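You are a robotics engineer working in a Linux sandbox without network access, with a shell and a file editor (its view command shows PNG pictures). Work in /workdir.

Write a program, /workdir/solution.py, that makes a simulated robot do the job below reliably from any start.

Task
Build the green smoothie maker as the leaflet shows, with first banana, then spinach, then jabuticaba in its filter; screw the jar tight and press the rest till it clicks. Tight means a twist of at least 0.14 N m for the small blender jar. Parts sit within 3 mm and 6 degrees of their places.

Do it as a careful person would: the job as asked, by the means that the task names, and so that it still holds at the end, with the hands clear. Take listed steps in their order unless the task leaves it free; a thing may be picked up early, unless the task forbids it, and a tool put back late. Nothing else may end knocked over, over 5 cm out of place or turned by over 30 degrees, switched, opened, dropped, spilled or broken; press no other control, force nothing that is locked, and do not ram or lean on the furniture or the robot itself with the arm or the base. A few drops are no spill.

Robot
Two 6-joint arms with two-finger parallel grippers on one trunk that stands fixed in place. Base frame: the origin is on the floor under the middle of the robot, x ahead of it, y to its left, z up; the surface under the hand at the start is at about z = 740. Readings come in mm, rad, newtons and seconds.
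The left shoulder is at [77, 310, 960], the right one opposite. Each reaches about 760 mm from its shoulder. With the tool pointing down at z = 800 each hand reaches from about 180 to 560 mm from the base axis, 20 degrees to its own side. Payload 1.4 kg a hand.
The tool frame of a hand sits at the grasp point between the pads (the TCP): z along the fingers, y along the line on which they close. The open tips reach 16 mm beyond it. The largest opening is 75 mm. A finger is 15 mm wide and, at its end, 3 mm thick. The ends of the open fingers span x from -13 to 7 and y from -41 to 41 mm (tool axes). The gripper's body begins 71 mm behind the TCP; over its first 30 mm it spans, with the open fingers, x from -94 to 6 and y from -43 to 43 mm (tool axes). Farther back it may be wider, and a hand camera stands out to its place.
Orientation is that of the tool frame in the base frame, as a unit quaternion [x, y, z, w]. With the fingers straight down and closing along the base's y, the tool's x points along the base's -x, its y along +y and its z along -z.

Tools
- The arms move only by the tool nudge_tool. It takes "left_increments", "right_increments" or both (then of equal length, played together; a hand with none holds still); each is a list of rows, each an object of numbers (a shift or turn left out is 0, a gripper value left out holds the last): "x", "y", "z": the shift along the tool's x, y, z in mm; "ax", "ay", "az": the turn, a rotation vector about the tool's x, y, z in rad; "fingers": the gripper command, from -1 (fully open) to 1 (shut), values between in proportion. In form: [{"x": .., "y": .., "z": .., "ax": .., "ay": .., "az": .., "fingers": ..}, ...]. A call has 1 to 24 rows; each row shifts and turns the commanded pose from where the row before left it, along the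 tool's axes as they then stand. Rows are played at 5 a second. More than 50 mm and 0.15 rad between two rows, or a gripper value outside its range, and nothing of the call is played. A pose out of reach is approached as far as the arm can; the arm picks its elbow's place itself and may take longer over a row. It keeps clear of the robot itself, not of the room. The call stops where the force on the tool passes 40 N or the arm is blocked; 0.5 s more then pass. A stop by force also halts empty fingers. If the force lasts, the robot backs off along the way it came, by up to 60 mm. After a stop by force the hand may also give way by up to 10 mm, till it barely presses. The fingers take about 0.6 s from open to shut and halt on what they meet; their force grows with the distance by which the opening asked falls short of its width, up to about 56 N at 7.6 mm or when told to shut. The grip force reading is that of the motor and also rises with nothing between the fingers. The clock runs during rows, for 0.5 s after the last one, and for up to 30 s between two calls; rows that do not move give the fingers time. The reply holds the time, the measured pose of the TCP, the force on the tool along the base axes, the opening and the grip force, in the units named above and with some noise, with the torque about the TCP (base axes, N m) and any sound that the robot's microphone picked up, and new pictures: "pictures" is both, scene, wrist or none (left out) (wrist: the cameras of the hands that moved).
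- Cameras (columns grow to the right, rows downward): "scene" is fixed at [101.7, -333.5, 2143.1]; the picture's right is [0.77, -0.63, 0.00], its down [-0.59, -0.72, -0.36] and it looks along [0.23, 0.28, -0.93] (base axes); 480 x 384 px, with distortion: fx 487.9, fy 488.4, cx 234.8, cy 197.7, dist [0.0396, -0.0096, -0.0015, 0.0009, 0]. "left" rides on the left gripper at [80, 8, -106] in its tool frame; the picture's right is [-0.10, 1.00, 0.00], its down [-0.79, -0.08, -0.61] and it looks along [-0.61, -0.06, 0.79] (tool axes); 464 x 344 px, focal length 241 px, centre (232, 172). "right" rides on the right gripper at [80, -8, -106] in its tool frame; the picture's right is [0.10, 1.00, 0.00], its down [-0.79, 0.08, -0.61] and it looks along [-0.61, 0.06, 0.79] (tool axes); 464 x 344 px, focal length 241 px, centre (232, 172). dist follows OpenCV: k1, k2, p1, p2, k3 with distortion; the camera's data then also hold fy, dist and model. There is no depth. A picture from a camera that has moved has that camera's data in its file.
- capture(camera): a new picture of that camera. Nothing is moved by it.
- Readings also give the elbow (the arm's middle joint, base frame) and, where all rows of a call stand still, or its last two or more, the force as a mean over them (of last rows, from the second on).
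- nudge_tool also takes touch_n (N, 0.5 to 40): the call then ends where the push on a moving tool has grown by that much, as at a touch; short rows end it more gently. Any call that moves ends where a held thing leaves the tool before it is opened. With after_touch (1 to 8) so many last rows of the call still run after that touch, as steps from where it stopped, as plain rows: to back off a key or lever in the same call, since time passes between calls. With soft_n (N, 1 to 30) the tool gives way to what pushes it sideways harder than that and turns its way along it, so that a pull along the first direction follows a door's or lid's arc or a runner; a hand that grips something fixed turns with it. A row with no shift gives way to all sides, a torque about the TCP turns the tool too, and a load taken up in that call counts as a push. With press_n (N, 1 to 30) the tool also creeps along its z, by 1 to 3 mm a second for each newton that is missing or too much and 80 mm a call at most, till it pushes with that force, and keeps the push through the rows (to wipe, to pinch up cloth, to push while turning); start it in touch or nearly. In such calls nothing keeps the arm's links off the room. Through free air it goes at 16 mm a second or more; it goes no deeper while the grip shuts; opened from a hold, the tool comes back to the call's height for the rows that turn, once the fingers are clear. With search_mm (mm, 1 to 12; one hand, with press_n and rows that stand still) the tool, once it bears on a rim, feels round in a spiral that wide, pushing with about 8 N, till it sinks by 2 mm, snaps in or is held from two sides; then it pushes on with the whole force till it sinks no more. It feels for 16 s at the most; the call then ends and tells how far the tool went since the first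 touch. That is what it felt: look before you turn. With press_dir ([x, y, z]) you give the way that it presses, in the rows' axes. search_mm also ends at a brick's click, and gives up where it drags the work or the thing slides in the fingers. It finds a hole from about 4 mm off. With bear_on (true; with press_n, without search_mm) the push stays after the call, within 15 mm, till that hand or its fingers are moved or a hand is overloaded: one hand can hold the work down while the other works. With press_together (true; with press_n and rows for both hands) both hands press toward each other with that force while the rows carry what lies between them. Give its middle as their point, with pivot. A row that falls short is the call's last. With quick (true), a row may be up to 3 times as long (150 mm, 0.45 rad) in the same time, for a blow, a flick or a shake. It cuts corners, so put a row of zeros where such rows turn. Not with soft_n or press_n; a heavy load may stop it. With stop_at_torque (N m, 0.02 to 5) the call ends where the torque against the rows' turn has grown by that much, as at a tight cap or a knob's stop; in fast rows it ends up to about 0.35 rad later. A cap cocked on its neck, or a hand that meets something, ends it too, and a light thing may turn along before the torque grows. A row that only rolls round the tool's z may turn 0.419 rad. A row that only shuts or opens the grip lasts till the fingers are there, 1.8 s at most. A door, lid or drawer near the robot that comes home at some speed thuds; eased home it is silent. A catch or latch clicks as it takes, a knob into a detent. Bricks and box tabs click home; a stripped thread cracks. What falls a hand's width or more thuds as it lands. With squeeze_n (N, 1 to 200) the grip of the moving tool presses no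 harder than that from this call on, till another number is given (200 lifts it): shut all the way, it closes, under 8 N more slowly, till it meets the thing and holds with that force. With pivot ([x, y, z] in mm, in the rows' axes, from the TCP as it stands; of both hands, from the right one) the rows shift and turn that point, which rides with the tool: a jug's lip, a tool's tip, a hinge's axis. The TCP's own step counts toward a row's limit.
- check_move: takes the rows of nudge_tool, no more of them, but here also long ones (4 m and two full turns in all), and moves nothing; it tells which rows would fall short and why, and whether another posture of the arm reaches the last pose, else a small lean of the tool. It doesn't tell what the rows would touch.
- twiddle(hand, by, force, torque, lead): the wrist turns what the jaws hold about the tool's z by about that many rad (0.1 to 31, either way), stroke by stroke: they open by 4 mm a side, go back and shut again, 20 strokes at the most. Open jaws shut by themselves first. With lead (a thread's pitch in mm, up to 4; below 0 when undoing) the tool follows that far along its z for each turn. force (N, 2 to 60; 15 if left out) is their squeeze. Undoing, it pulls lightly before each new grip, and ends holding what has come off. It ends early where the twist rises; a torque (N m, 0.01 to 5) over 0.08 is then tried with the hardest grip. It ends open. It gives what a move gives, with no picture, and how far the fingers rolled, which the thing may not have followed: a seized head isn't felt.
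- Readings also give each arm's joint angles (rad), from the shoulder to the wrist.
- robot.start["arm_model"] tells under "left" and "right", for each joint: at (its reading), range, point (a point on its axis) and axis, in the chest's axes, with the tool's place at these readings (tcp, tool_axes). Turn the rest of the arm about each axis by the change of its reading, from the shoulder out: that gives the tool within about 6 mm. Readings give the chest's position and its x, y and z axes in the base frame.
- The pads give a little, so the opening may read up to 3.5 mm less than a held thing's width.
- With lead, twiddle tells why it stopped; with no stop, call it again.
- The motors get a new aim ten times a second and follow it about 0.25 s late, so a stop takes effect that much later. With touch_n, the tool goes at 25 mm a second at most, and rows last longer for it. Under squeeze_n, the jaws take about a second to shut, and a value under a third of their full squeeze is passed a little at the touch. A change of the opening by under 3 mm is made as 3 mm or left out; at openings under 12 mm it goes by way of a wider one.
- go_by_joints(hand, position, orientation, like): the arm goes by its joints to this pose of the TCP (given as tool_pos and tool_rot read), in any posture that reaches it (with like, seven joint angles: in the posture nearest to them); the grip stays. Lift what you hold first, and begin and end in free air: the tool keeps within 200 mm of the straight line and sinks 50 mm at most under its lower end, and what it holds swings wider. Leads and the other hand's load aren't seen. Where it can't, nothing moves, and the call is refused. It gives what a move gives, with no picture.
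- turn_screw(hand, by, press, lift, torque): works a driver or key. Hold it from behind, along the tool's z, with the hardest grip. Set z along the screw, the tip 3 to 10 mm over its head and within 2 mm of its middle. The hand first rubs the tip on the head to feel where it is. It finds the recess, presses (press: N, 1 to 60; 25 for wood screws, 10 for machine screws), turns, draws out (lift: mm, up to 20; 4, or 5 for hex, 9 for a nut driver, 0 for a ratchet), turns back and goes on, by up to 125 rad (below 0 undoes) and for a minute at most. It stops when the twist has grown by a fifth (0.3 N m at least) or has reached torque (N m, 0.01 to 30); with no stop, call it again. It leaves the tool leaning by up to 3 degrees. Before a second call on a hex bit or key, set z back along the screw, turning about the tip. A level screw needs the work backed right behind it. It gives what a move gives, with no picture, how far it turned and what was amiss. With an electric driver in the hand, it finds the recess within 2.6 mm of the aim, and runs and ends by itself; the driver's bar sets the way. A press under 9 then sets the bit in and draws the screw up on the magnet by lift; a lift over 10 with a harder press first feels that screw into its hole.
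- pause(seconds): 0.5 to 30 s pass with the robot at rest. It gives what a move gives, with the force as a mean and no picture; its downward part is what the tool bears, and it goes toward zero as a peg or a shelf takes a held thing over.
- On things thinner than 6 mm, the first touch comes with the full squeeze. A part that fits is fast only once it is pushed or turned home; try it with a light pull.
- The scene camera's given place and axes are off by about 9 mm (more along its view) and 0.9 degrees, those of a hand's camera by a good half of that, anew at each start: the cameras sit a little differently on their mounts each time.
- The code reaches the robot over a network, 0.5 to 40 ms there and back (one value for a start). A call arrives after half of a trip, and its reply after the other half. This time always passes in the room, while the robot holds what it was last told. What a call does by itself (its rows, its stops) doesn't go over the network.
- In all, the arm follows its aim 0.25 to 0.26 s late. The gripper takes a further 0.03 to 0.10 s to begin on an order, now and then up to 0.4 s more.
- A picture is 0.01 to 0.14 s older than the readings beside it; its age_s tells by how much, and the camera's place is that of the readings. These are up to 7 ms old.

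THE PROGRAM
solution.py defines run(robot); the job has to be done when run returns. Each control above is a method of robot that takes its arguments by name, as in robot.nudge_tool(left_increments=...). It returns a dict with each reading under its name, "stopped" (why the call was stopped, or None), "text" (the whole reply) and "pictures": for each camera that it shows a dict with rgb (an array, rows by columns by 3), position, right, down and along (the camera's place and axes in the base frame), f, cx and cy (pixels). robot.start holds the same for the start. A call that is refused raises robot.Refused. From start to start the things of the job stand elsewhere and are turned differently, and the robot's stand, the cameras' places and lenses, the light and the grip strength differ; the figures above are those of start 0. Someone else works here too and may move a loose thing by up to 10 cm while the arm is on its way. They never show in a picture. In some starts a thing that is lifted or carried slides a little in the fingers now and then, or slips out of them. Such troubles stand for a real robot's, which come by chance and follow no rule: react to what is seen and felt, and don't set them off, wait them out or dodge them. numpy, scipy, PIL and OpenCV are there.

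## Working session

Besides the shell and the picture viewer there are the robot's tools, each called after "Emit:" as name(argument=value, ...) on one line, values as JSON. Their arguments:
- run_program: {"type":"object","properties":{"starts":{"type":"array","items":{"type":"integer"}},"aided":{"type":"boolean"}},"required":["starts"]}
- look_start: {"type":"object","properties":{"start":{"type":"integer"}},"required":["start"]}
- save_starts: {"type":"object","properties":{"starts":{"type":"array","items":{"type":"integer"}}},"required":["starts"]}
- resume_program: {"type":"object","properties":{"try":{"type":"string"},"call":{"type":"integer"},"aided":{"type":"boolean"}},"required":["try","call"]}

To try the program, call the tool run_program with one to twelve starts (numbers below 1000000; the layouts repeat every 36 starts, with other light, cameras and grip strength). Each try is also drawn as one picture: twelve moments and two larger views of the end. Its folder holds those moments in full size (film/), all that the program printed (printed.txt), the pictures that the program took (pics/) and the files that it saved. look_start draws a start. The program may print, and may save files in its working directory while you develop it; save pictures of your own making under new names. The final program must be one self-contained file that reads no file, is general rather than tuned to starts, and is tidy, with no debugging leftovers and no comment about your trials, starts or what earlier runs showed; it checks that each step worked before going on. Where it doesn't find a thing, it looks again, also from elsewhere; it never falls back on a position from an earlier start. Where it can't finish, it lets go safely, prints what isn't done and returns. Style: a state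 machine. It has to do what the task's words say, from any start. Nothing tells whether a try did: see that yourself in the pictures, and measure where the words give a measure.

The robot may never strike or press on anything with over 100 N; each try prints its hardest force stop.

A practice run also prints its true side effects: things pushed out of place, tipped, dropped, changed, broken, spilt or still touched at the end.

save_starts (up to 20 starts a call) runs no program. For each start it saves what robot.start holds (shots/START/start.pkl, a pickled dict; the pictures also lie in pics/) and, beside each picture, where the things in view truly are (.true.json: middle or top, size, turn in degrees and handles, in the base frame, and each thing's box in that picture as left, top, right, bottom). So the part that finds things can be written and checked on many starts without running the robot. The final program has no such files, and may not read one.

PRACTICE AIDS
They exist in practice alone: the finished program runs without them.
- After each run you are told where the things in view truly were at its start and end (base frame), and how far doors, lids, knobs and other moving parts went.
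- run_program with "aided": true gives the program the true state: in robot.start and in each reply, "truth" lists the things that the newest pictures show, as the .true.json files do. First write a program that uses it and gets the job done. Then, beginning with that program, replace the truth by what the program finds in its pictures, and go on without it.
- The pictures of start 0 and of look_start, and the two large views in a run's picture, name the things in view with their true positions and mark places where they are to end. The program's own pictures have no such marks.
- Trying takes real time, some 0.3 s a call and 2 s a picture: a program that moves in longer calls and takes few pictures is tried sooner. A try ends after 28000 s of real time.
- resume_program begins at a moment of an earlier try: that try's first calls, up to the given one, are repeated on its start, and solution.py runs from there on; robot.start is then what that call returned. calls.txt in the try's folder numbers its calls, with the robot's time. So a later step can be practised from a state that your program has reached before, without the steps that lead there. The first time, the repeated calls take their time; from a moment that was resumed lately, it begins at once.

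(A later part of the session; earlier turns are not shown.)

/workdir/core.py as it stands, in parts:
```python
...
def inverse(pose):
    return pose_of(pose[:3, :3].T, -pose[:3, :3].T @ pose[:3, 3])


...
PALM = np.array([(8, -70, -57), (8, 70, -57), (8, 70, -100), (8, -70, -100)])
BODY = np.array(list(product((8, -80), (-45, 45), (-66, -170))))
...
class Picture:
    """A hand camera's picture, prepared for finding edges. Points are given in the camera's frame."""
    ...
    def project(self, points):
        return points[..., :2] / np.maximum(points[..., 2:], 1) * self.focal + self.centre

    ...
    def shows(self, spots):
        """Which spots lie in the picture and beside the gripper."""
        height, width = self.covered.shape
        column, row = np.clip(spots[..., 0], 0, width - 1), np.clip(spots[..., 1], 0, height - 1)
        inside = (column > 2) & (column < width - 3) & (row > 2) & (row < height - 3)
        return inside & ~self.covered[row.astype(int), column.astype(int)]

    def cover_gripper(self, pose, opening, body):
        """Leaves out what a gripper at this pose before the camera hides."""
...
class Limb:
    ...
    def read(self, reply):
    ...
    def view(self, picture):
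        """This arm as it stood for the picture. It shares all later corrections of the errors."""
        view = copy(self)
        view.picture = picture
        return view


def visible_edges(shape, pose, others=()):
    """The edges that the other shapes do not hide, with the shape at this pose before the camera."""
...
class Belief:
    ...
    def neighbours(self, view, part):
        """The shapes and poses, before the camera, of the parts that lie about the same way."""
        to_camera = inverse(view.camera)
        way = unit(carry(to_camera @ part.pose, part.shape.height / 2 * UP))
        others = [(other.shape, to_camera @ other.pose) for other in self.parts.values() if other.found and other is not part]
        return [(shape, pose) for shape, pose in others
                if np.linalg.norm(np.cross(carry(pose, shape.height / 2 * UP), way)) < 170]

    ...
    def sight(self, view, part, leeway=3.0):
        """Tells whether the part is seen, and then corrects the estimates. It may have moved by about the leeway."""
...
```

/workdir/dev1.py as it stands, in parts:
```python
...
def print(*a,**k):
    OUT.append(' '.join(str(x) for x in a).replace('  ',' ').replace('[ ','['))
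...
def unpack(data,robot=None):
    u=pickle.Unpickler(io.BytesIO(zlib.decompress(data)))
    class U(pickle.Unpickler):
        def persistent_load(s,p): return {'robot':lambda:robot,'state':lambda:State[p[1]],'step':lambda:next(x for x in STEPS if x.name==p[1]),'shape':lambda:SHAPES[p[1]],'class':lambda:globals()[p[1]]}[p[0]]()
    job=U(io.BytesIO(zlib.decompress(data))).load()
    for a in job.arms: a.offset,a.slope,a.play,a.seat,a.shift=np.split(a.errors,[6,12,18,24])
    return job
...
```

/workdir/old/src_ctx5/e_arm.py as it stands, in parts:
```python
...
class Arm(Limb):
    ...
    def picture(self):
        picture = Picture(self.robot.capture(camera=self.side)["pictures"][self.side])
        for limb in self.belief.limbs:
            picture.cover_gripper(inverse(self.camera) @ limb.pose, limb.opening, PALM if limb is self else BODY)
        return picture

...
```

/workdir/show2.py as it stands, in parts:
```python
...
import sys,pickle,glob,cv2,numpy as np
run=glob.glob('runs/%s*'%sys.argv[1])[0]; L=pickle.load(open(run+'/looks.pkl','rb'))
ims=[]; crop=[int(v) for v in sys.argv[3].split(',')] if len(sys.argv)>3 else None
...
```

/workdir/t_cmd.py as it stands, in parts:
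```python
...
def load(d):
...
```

```bash
cd /workdir && grep -n "heard" runs/040_start3/log.txt | cut -c1-120; python3 - <<'E'
import pickle,json,glob
L=pickle.load(open('runs/040_start3/looks.pkl','rb')); z=None
for i,l in enumerate(L):
    t=l['truth'].get('clutch')
    if t and (t['foot_top_z'][0]!=z): z=t['foot_top_z'][0]; print(i,l['call'],t['foot_top_z'],t['yaw'],t['call'])
print(L[131]['truth']['jar']); print(L[131]['truth']['lid'])
Y=[]
for n in range(36):
    T={t['name']:t for f in glob.glob('shots/%d/pics/*.true.json'%n) for t in (lambda j:j if isinstance(j,list) else j['things'])(json.load(open(f)))}
    Y.append((int(T['green motor base']['yaw']),int(T['small blender jar']['yaw'])))
print(Y)
E
cat > show3.py <<'E'
# show3.py RUN i,j,k names [crop] : looks with the belief (before and after sighting) drawn on them
import sys,pickle,glob,cv2,numpy as np
exec(open('core.py').read()+open('dev1.py').read())
run=glob.glob('runs/%s*'%sys.argv[1])[0]; L=pickle.load(open(run+'/looks.pkl','rb')); ims=[]
crop=[int(v) for v in sys.argv[4].split(',')] if len(sys.argv)>4 else (0,0,464,344)
def view_of(job,l):
    arm=next(a for a in job.arms if a.side==l['side']); p=Picture(l['pic'])
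    for limb in job.arms: p.cover_gripper(inverse(arm.camera)@limb.pose,limb.opening,PALM if limb is arm else BODY)
    return arm.view(p)
for i in map(int,sys.argv[2].split(',')):
    l=L[i]; job=unpack(l['job']); v=view_of(job,l); sc=640/(crop[2]-crop[0])
    im=cv2.rotate((255*(l['pic']['rgb'][:,:,::-1]/255.)**.65).astype(np.uint8),cv2.ROTATE_180)[crop[1]:crop[3],crop[0]:crop[2]]
    im=cv2.resize(im,None,fx=sc,fy=sc,interpolation=cv2.INTER_CUBIC)
    for n in [n for n in sys.argv[3].split(',') if n]:
        part=job.parts[n]
        for col in ((0,0,255),(0,255,0)):
            pts=visible_edges(part.shape,inverse(v.camera)@part.pose,job.belief.neighbours(v,part))[0]; u=v.picture.project(pts); u=u[v.picture.shows(u)]
            for q in (np.array([463,343])-u-crop[:2]+.5)*sc-.5: cv2.circle(im,tuple(q.round().astype(int)),1,col,-1) if col[1] else cv2.circle(im,tuple(q.round().astype(int)),0,col,-1)
            if col[2]: job.belief.sight(v,part,0)
    cv2.putText(im,'%d %s'%(i,l['side']),(5,20),0,.7,(0,255,255),2); ims.append(im)
n=min(len(ims),2)
while len(ims)%n: ims.append(ims[0]*0)
cv2.imwrite('v.png',np.vstack([np.hstack(ims[i:i+n]) for i in range(0,len(ims),n)]))
E
python3 show3.py 040_start3 129,131,127,139 jar
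```

```text
60:  #71 t132 l f [-1.9 1.6 0.2] w 24.9 gf 40.6 | heard: snap
96:  #108 t181 l f [1.5 -0.6 -2.4] w 38.3 gf 0.1 | heard: pop
141:  #162 t251 l f [-0.3 0.2 3.7] w 42.5 gf 0.1 | heard: snap
306:  #441 t703 r f [0.9 -2.4 8.5] w 3.3 gf 53.3 | heard: pop tw0.39
387:  #549 t876 r f [0.5 0.8 0.7] w 41.8 gf 0.0 | heard: thud
0 3 [748.0, 765.0] -88.0 3
15 47 [782.0, 800.0] -88.0 47
17 52 [871.0, 889.0] -95.0 52
19 55 [850.0, 868.0] -95.0 55
21 58 [842.0, 860.0] -95.0 58
23 61 [844.0, 862.0] -94.0 61
25 64 [841.0, 859.0] -95.0 64
27 69 [834.0, 851.0] -95.0 69
29 75 [832.0, 849.0] -95.0 75
46 109 [834.0, 851.0] -87.0 109
{'name': 'small blender jar', 'centre': [513.0, 20.0, 941.0], 'size': [140.0, 102.0, 150.0], 'yaw': 173.0, 'tilt': 0, 'foot_top_z': [866.0, 1016.0], 'call': 316}
{'name': 'black jar lid', 'centre': [555.0, 205.0, 761.0], 'size': [106.0, 106.0, 27.0], 'yaw': -88.0, 'tilt': 0, 'foot_top_z': [748.0, 775.0], 'call': 316}
[(-57, -85), (-78, -93), (-82, -87), (-80, -95), (-61, -86), (-123, -98), (-82, -84), (-95, -89), (-71, -89), (-71, -95), (-117, -93), (-112, -99), (-85, -90), (-84, -94), (-83, -91), (-78, -87), (-120, -91), (-90, -92), (-97, -89), (-104, -90), (-90, -87), (-128, -95), (-93, -82), (-53, -87), (-127, -87), (-107, -87), (-127, -92), (-76, -95), (-123, -94), (-100, -85), (-102, -84), (-90, -96), (-82, -98), (-70, -98), (-56, -96), (-92, -91)]
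```

View /workdir/v.png

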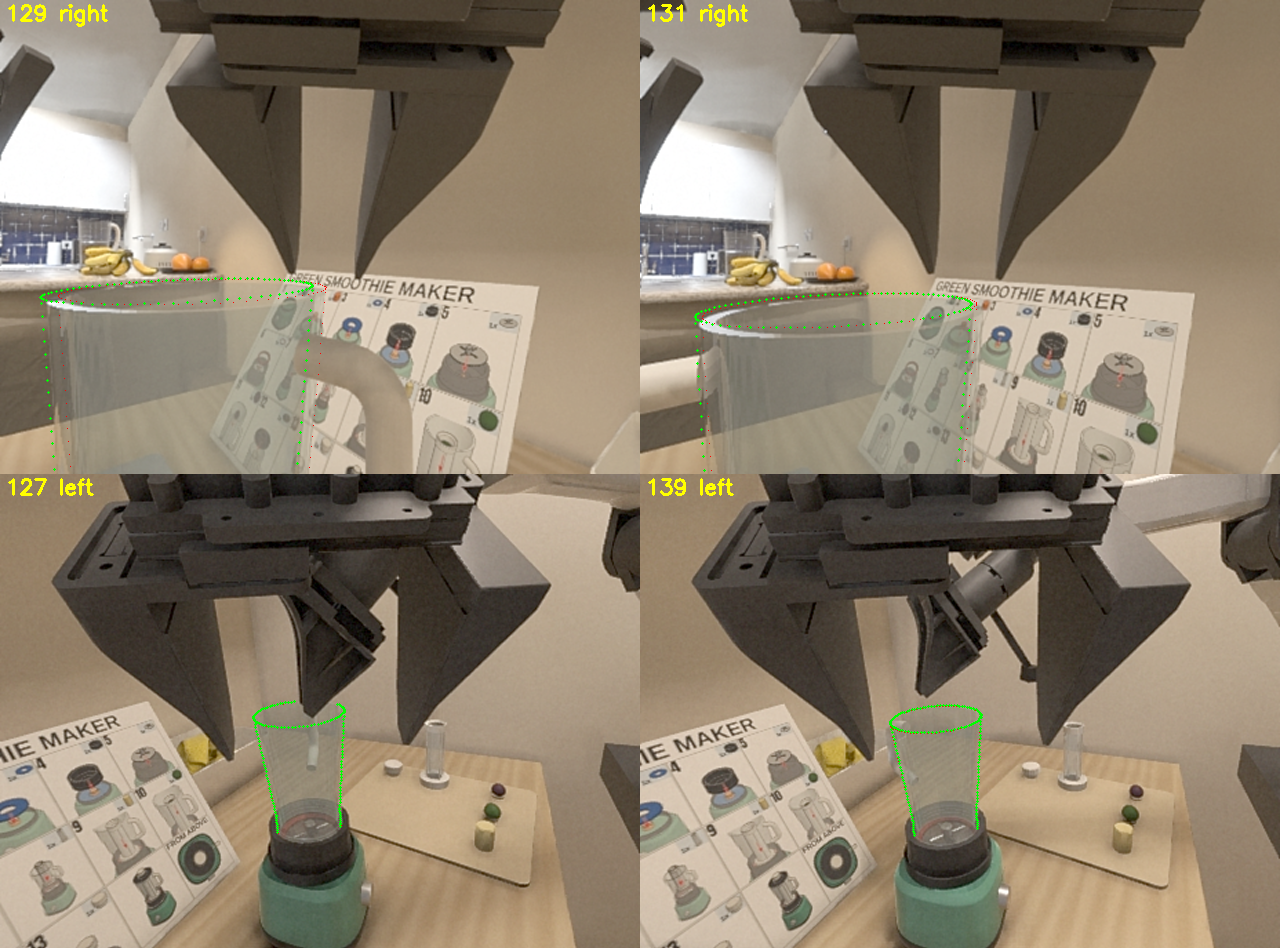

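```bash
cd /workdir && for s in 1 3 5; do echo "### $s"; awk '/== GRASP filter/,/== LOCATE banana/' runs/040_start$s/log.txt | grep -v "^== \(ADV\|LOC\)" | sed -e 's/ yaw.*//' -e 's/true //' | cut -c1-120 | awk '/^ look/{printf "%s", $0; next} {print}' | sed -e 's/#[0-9]* //g' | cut -c1-230 | head -24; done
```

```text
### 1
== GRASP filter t1060 try0
  grip swing 0.00 pitch 50 aside 0
  filter est [451.9 -390.9 748.4] tilt 0.2 | err [-4.1 -6.9 0.9] tilt 0
 look165 r: filt 0.49(2) look166 r: filt 0.50 look167 r: -filt 0.00/0.20  t1072 r {'squeeze_n': 30} f [2.1 -0.4 1.2] w 40.5 gf 27.8 | 
 look168 r: -filt 0.28  in hand [106.9 -0.6 97.6] axis [-44.2  0.2 -36.4]
  filter est [448.9 -391.  780.5] tilt 0.6 | err [-4.1 -7.  1. ] tilt 1
== CARRY filter t1075 try0
 look169 l: base 0.67 coll 0.80 look170 l: base 0.63/0.69 coll 0.80 jar 0.45 filt 0.64(4) look171 r: filt 0.55  filter est [3.7 -1.7 202.6] tilt 13.3 | err [20.6 4.9 1.1] tilt 13
 look172 l: base 0.65 coll 0.78 jar 0.42 filt 0.43 look173 r: -jar 0.00 filt 0.57  filter est [2.  2.7 130.3] tilt 5.5 | err [9.9 1.3 -1.2] tilt 6
== INSERT filter t1097 try0
 look174 l: base 0.63 coll 0.70 jar 0.42 filt 0.41(2) look175 r: jar 0.35 filt 0.00/0.70(7)  filter est [-2.2 -0.1 50.1] tilt 3.8 | err [-1.2 -1.5 3.6] tilt 0
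 look176 l: base 0.60 coll 0.76 jar 0.44 -filt 0.18/0.24 look177 r: jar 0.43(3) filt 0.59/0.66(2)  filter est [-2.6 1.2 41.6] tilt 1.2 | err [1.3 -1.2 1.1] tilt 4
 look178 l: base 0.64 coll 0.71 jar 0.47 -filt 0.18 look179 r: jar 0.36 filt 0.33  filter est [1. -0.4 44.3] tilt 0.6 | err [4. -0.8 0.8] tilt 5
 look180 l: base 0.62 coll 0.72 jar 0.51 -filt 0.18 look181 r: jar 0.43 filt 0.30  filter est [2. -0.7 44.7] tilt 0.5 | err [4.9 -0.1 0.2] tilt 5
 look182 l: base 0.66 coll 0.67 jar 0.42 -filt 0.24 look183 r: jar 0.32 -filt 0.19  filter est [3.1 4. 35.9] tilt 1.5 | err [5.  1.6 -0.6] tilt 6
 look184 l: base 0.61 coll 0.68 jar 0.48 -filt 0.19/0.25 look185 r: jar 0.35 filt 0.30  filter est [-1.2 -0.8 39.3] tilt 0.4 | err [4.7 -0.2 -0.2] tilt 4
 look186 l: base 0.64 coll 0.72 jar 0.46 -filt 0.22 look187 r: jar 0.36 filt 0.30  filter est [0.2 -0.2 45.7] tilt 0.3 | err [5.2 0.5 0.2] tilt 4
 look188 l: base 0.63 coll 0.67 jar 0.51 filt 0.29 look189 r: jar 0.36 -filt 0.13/0.25  filter est [3.6 3.5 35.5] tilt 1.3 | err [5.6 2.1 -0. ] tilt 5
 look190 l: base 0.62 coll 0.69 jar 0.51 -filt 0.26 look191 r: jar 0.28 filt 0.29  filter est [-1.6 -1.5 35.7] tilt 0.6 | err [4.4 0.1 -0.8] tilt 4
 look192 l: base 0.63 coll 0.68 jar 0.50 -filt 0.00/0.22 look193 r: jar 0.45 filt 0.30  filter est [0.1 -1.6 43.9] tilt 0.9 | err [4.1 1. -0.6] tilt 3
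 look194 l: base 0.64 coll 0.67 jar 0.56 filt 0.30 look195 r: jar 0.30 -filt 0.00/0.22  filter est [3.7 1.9 33.1] tilt 0.7 | err [5.6 1.5 -0.4] tilt 4
 look196 l: base 0.68 coll 0.57 jar 0.47 filt 0.29 look197 r: jar 0.38 -filt 0.25  filter est [0.9 -1.5 37.8] tilt 0.5 | err [3.9 0.1 -0.7] tilt 3
 look198 l: base 0.67 coll 0.56 jar 0.42 -filt 0.27 look199 r: jar 0.41 filt 0.31  filter est [-4.2 0. 38.2] tilt 1.0 | err [3.8 0.6 -0.3] tilt 3
 look200 l: base 0.66 coll 0.64 jar 0.49 filt 0.29 look201 r: jar 0.50 -filt 0.24  filter est [-1.  1. 45.3] tilt 0.3 | err [5.  0.6 -0.2] tilt 4
### 3
== GRASP filter t755 try0
  grip swing 0.00 pitch 40 aside 0
  filter est [449.8 -366.9 747.8] tilt 0.2 | err [-2.2 5.1 0.3] tilt 0
 look156 r: filt 0.60 look157 r: filt 0.61 look158 r: filt 0.46  t775 r {'squeeze_n': 30} f [-1.3 0.9 0.2] w 40.7 gf 31.8 | 
 look159 r: filt 0.42  in hand [89.4  0.1 115.2] axis [-37.3 -0. -43.5]
  filter est [446.6 -364.9 779.2] tilt 1.2 | err [-2.4 6.1 -0.3] tilt 1
== CARRY filter t778 try0
 look160 l: base 0.63 coll 0.80 look161 l: base 0.64 coll 0.80 jar 0.50 filt 0.66 look162 r: filt 0.44  filter est [8.7  5.2 208.5] tilt 16.3 | err [22.7 8.3 3. ] tilt 16
 look163 l: base 0.65 coll 0.79 jar 0.45 filt 0.43 look164 r: -jar 0.19 -filt 0.00/0.29  filter est [0.6  3.1 134.2] tilt 7.3 | err [9.6 5.3 0.7] tilt 8
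== INSERT filter t801 try0
 look165 l: base 0.66 coll 0.74 jar 0.44 filt 0.39(2) look166 r: jar 0.25 -filt 0.00/0.23  filter est [-1.6 1.7 44. ] tilt 0.5 | err [0.3 0.9 0.5] tilt 0
 look167 l: base 0.65 coll 0.68 jar 0.49 filt 0.36 look168 r: jar 0.24 -filt 0.00/0.15  filter est [-0.8 0.6 42. ] tilt 0.4 | err [1.1 -0.3 -0.5] tilt 0
 look169 l: base 0.65 coll 0.71 jar 0.54 filt 0.37 look170 r: jar 0.26 -filt 0.00/0.25  filter est [1.2 -0.1 44.7] tilt 0.2 | err [2.2 0.1 0.2] tilt 1
 look171 l: base 0.64 coll 0.68 jar 0.52 filt 0.41 look172 r: jar 0.28 -filt 0.00/0.12  filter est [0.2 -0.7 27.8] tilt 0.1 | err [1.2 0.4 -0.7] tilt 0
== RELEASE filter t812 try0
== CHECK filter t818 try0
 look173 l: base 0.66 coll 0.67 jar 0.56 filt 0.44 look174 r: -jar 0.18 -filt 0.00/0.24  filter est [0.1 -0.3 26. ] tilt 0.9 | err [0.1 0.8 0.5] tilt 0
### 5
== GRASP filter t897 try0
  grip swing 0.00 pitch 42 aside 0
  filter est [453.8 -369.2 748.6] tilt 0.3 | err [-0.2 5.8 1.1] tilt 0
 look164 r: filt 0.54 look165 r: filt 0.57 look166 r: filt 0.43  t913 r {'squeeze_n': 30} f [-0.4 -0.7 -0.6] w 41.0 gf 28.1 | 
 look167 r: filt 0.42(4)  in hand [95.8 -0.3 113.5] axis [-38.5  0.2 -42.4]
  filter est [449.9 -365.7 777.3] tilt 0.7 | err [-2.1 7.3 1.8] tilt 1
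== CARRY filter t916 try0
 look168 l: base 0.68 coll 0.80 look169 l: base 0.65 coll 0.79 jar 0.43 filt 0.57(3) look170 r: filt 0.42  filter est [7.4  2.8 202.6] tilt 15.2 | err [20.8 7.6 2.1] tilt 16
 look171 l: base 0.65 coll 0.78 jar 0.40 filt 0.43 look172 r: jar 0.29(2) -filt 0.00/0.19  filter est [3.6  3.3 130.3] tilt 7.0 | err [10.  3.2 -0.2] tilt 7
== INSERT filter t938 try0
 look173 l: base 0.65 coll 0.72 jar 0.42 filt 0.35 look174 r: -jar 0.16 -filt 0.00  filter est [2.1 1.4 50.1] tilt 0.1 | err [0.5 1.3 -0.4] tilt 1
 look175 l: base 0.67 coll 0.70 jar 0.40 filt 0.43 look176 r: -jar 0.15 -filt 0.00/0.18  filter est [0.2 -0.7 42.8] tilt 0.3 | err [0.5 0.1 -0.7] tilt 1
 look177 l: base 0.66 coll 0.69 jar 0.42 -filt 0.00/0.14 look178 r: -jar 0.21 -filt 0.00/0.21  filter est [1.1 -0.6 43.7] tilt 0.2 | err [0.4 1.2 -0.8] tilt 1
 look179 l: base 0.66 coll 0.69 jar 0.43 -filt 0.00/0.18 look180 r: jar 0.25(3) filt 0.00/0.49(26)  filter est [-11.9  5.  63.6] tilt 6.3 | err [-12.6  6.8 19.1] tilt 1
 look181 l: base 0.63 coll 0.71 jar 0.35 -filt 0.15 look182 r: jar 0.29 -filt 0.00/0.37  filter est [-2.3 7.8 53.9] tilt 1.7 | err [-4.  7.6 17.4] tilt 5
 look183 l: base 0.65 coll 0.72 jar 0.36 -filt 0.15/0.21 look184 r: -jar 0.23 -filt 0.00/0.33  filter est [-2.3 7.8 53.9] tilt 1.7 | err [-4.  7.6 17.4] tilt 5
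insert: the filter is not seen in the fingers
== RECOVER filter t953 try0
== CARRY filter t965 try1
 look185 l: base 0.63 coll 0.79 look186 l: base 0.64 coll 0.80 jar 0.41 -filt 0.15 look187 r: -filt 0.00  filter est [4.  0.7 207.6] tilt 10.0 | err [6.4 12.5 18.1] tilt 12
 look188 l: base 0.63 coll 0.81 jar 0.40 filt 0.16/0.58(22) look189 r: filt 0.46(4)  filter est [16.2 -10.9 189.7] tilt 11.9 | err [18.6 0.9 0.2] tilt 12
 look190 l: base 0.66 coll 0.76 jar 0.39 filt 0.38 look191 r: jar 0.34 filt 0.41  filter est [-0.2  2.4 120.9] tilt 1.9 | err [5.1 1.2 -0.6] tilt 3
== INSERT filter t979 try1
 look192 l: base 0.66 coll 0.71 jar 0.44 filt 0.40 look193 r: jar 0.28 -filt 0.00/0.25  filter est [1.3 1.2 48.8] tilt 0.1 | err [1.7 0. -1.7] tilt 1
```

```bash
cd /workdir && grep -n "look.* l:" runs/040_start5/log.txt | awk -F'[ :]+' '{print $1,$2,$3,$4}' > /dev/null; grep -n -A1 "== LOCATE \(banana\|spinach\|jabuticaba\|lid\)" runs/040_start5/log.txt runs/040_start1/log.txt | grep look | cut -c1-90
```

```text
runs/040_start5/log.txt-403- look200 #619 l: base 0.65 coll 0.67
runs/040_start5/log.txt-438- look217 #662 l: base 0.64 coll 0.72
runs/040_start5/log.txt-466- look230 #693 l: base 0.59 coll 0.71
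runs/040_start5/log.txt-509- look253 #742 r: base 0.48(5) coll 0.64
runs/040_start1/log.txt-526- look275 #800 l: base 0.62 coll 0.67
runs/040_start1/log.txt-564- look294 #843 l: base 0.62 coll 0.72
runs/040_start1/log.txt-601- look313 #884 l: base 0.64 coll 0.69
runs/040_start1/log.txt-638- look332 #927 r: base 0.66 coll 0.53
```

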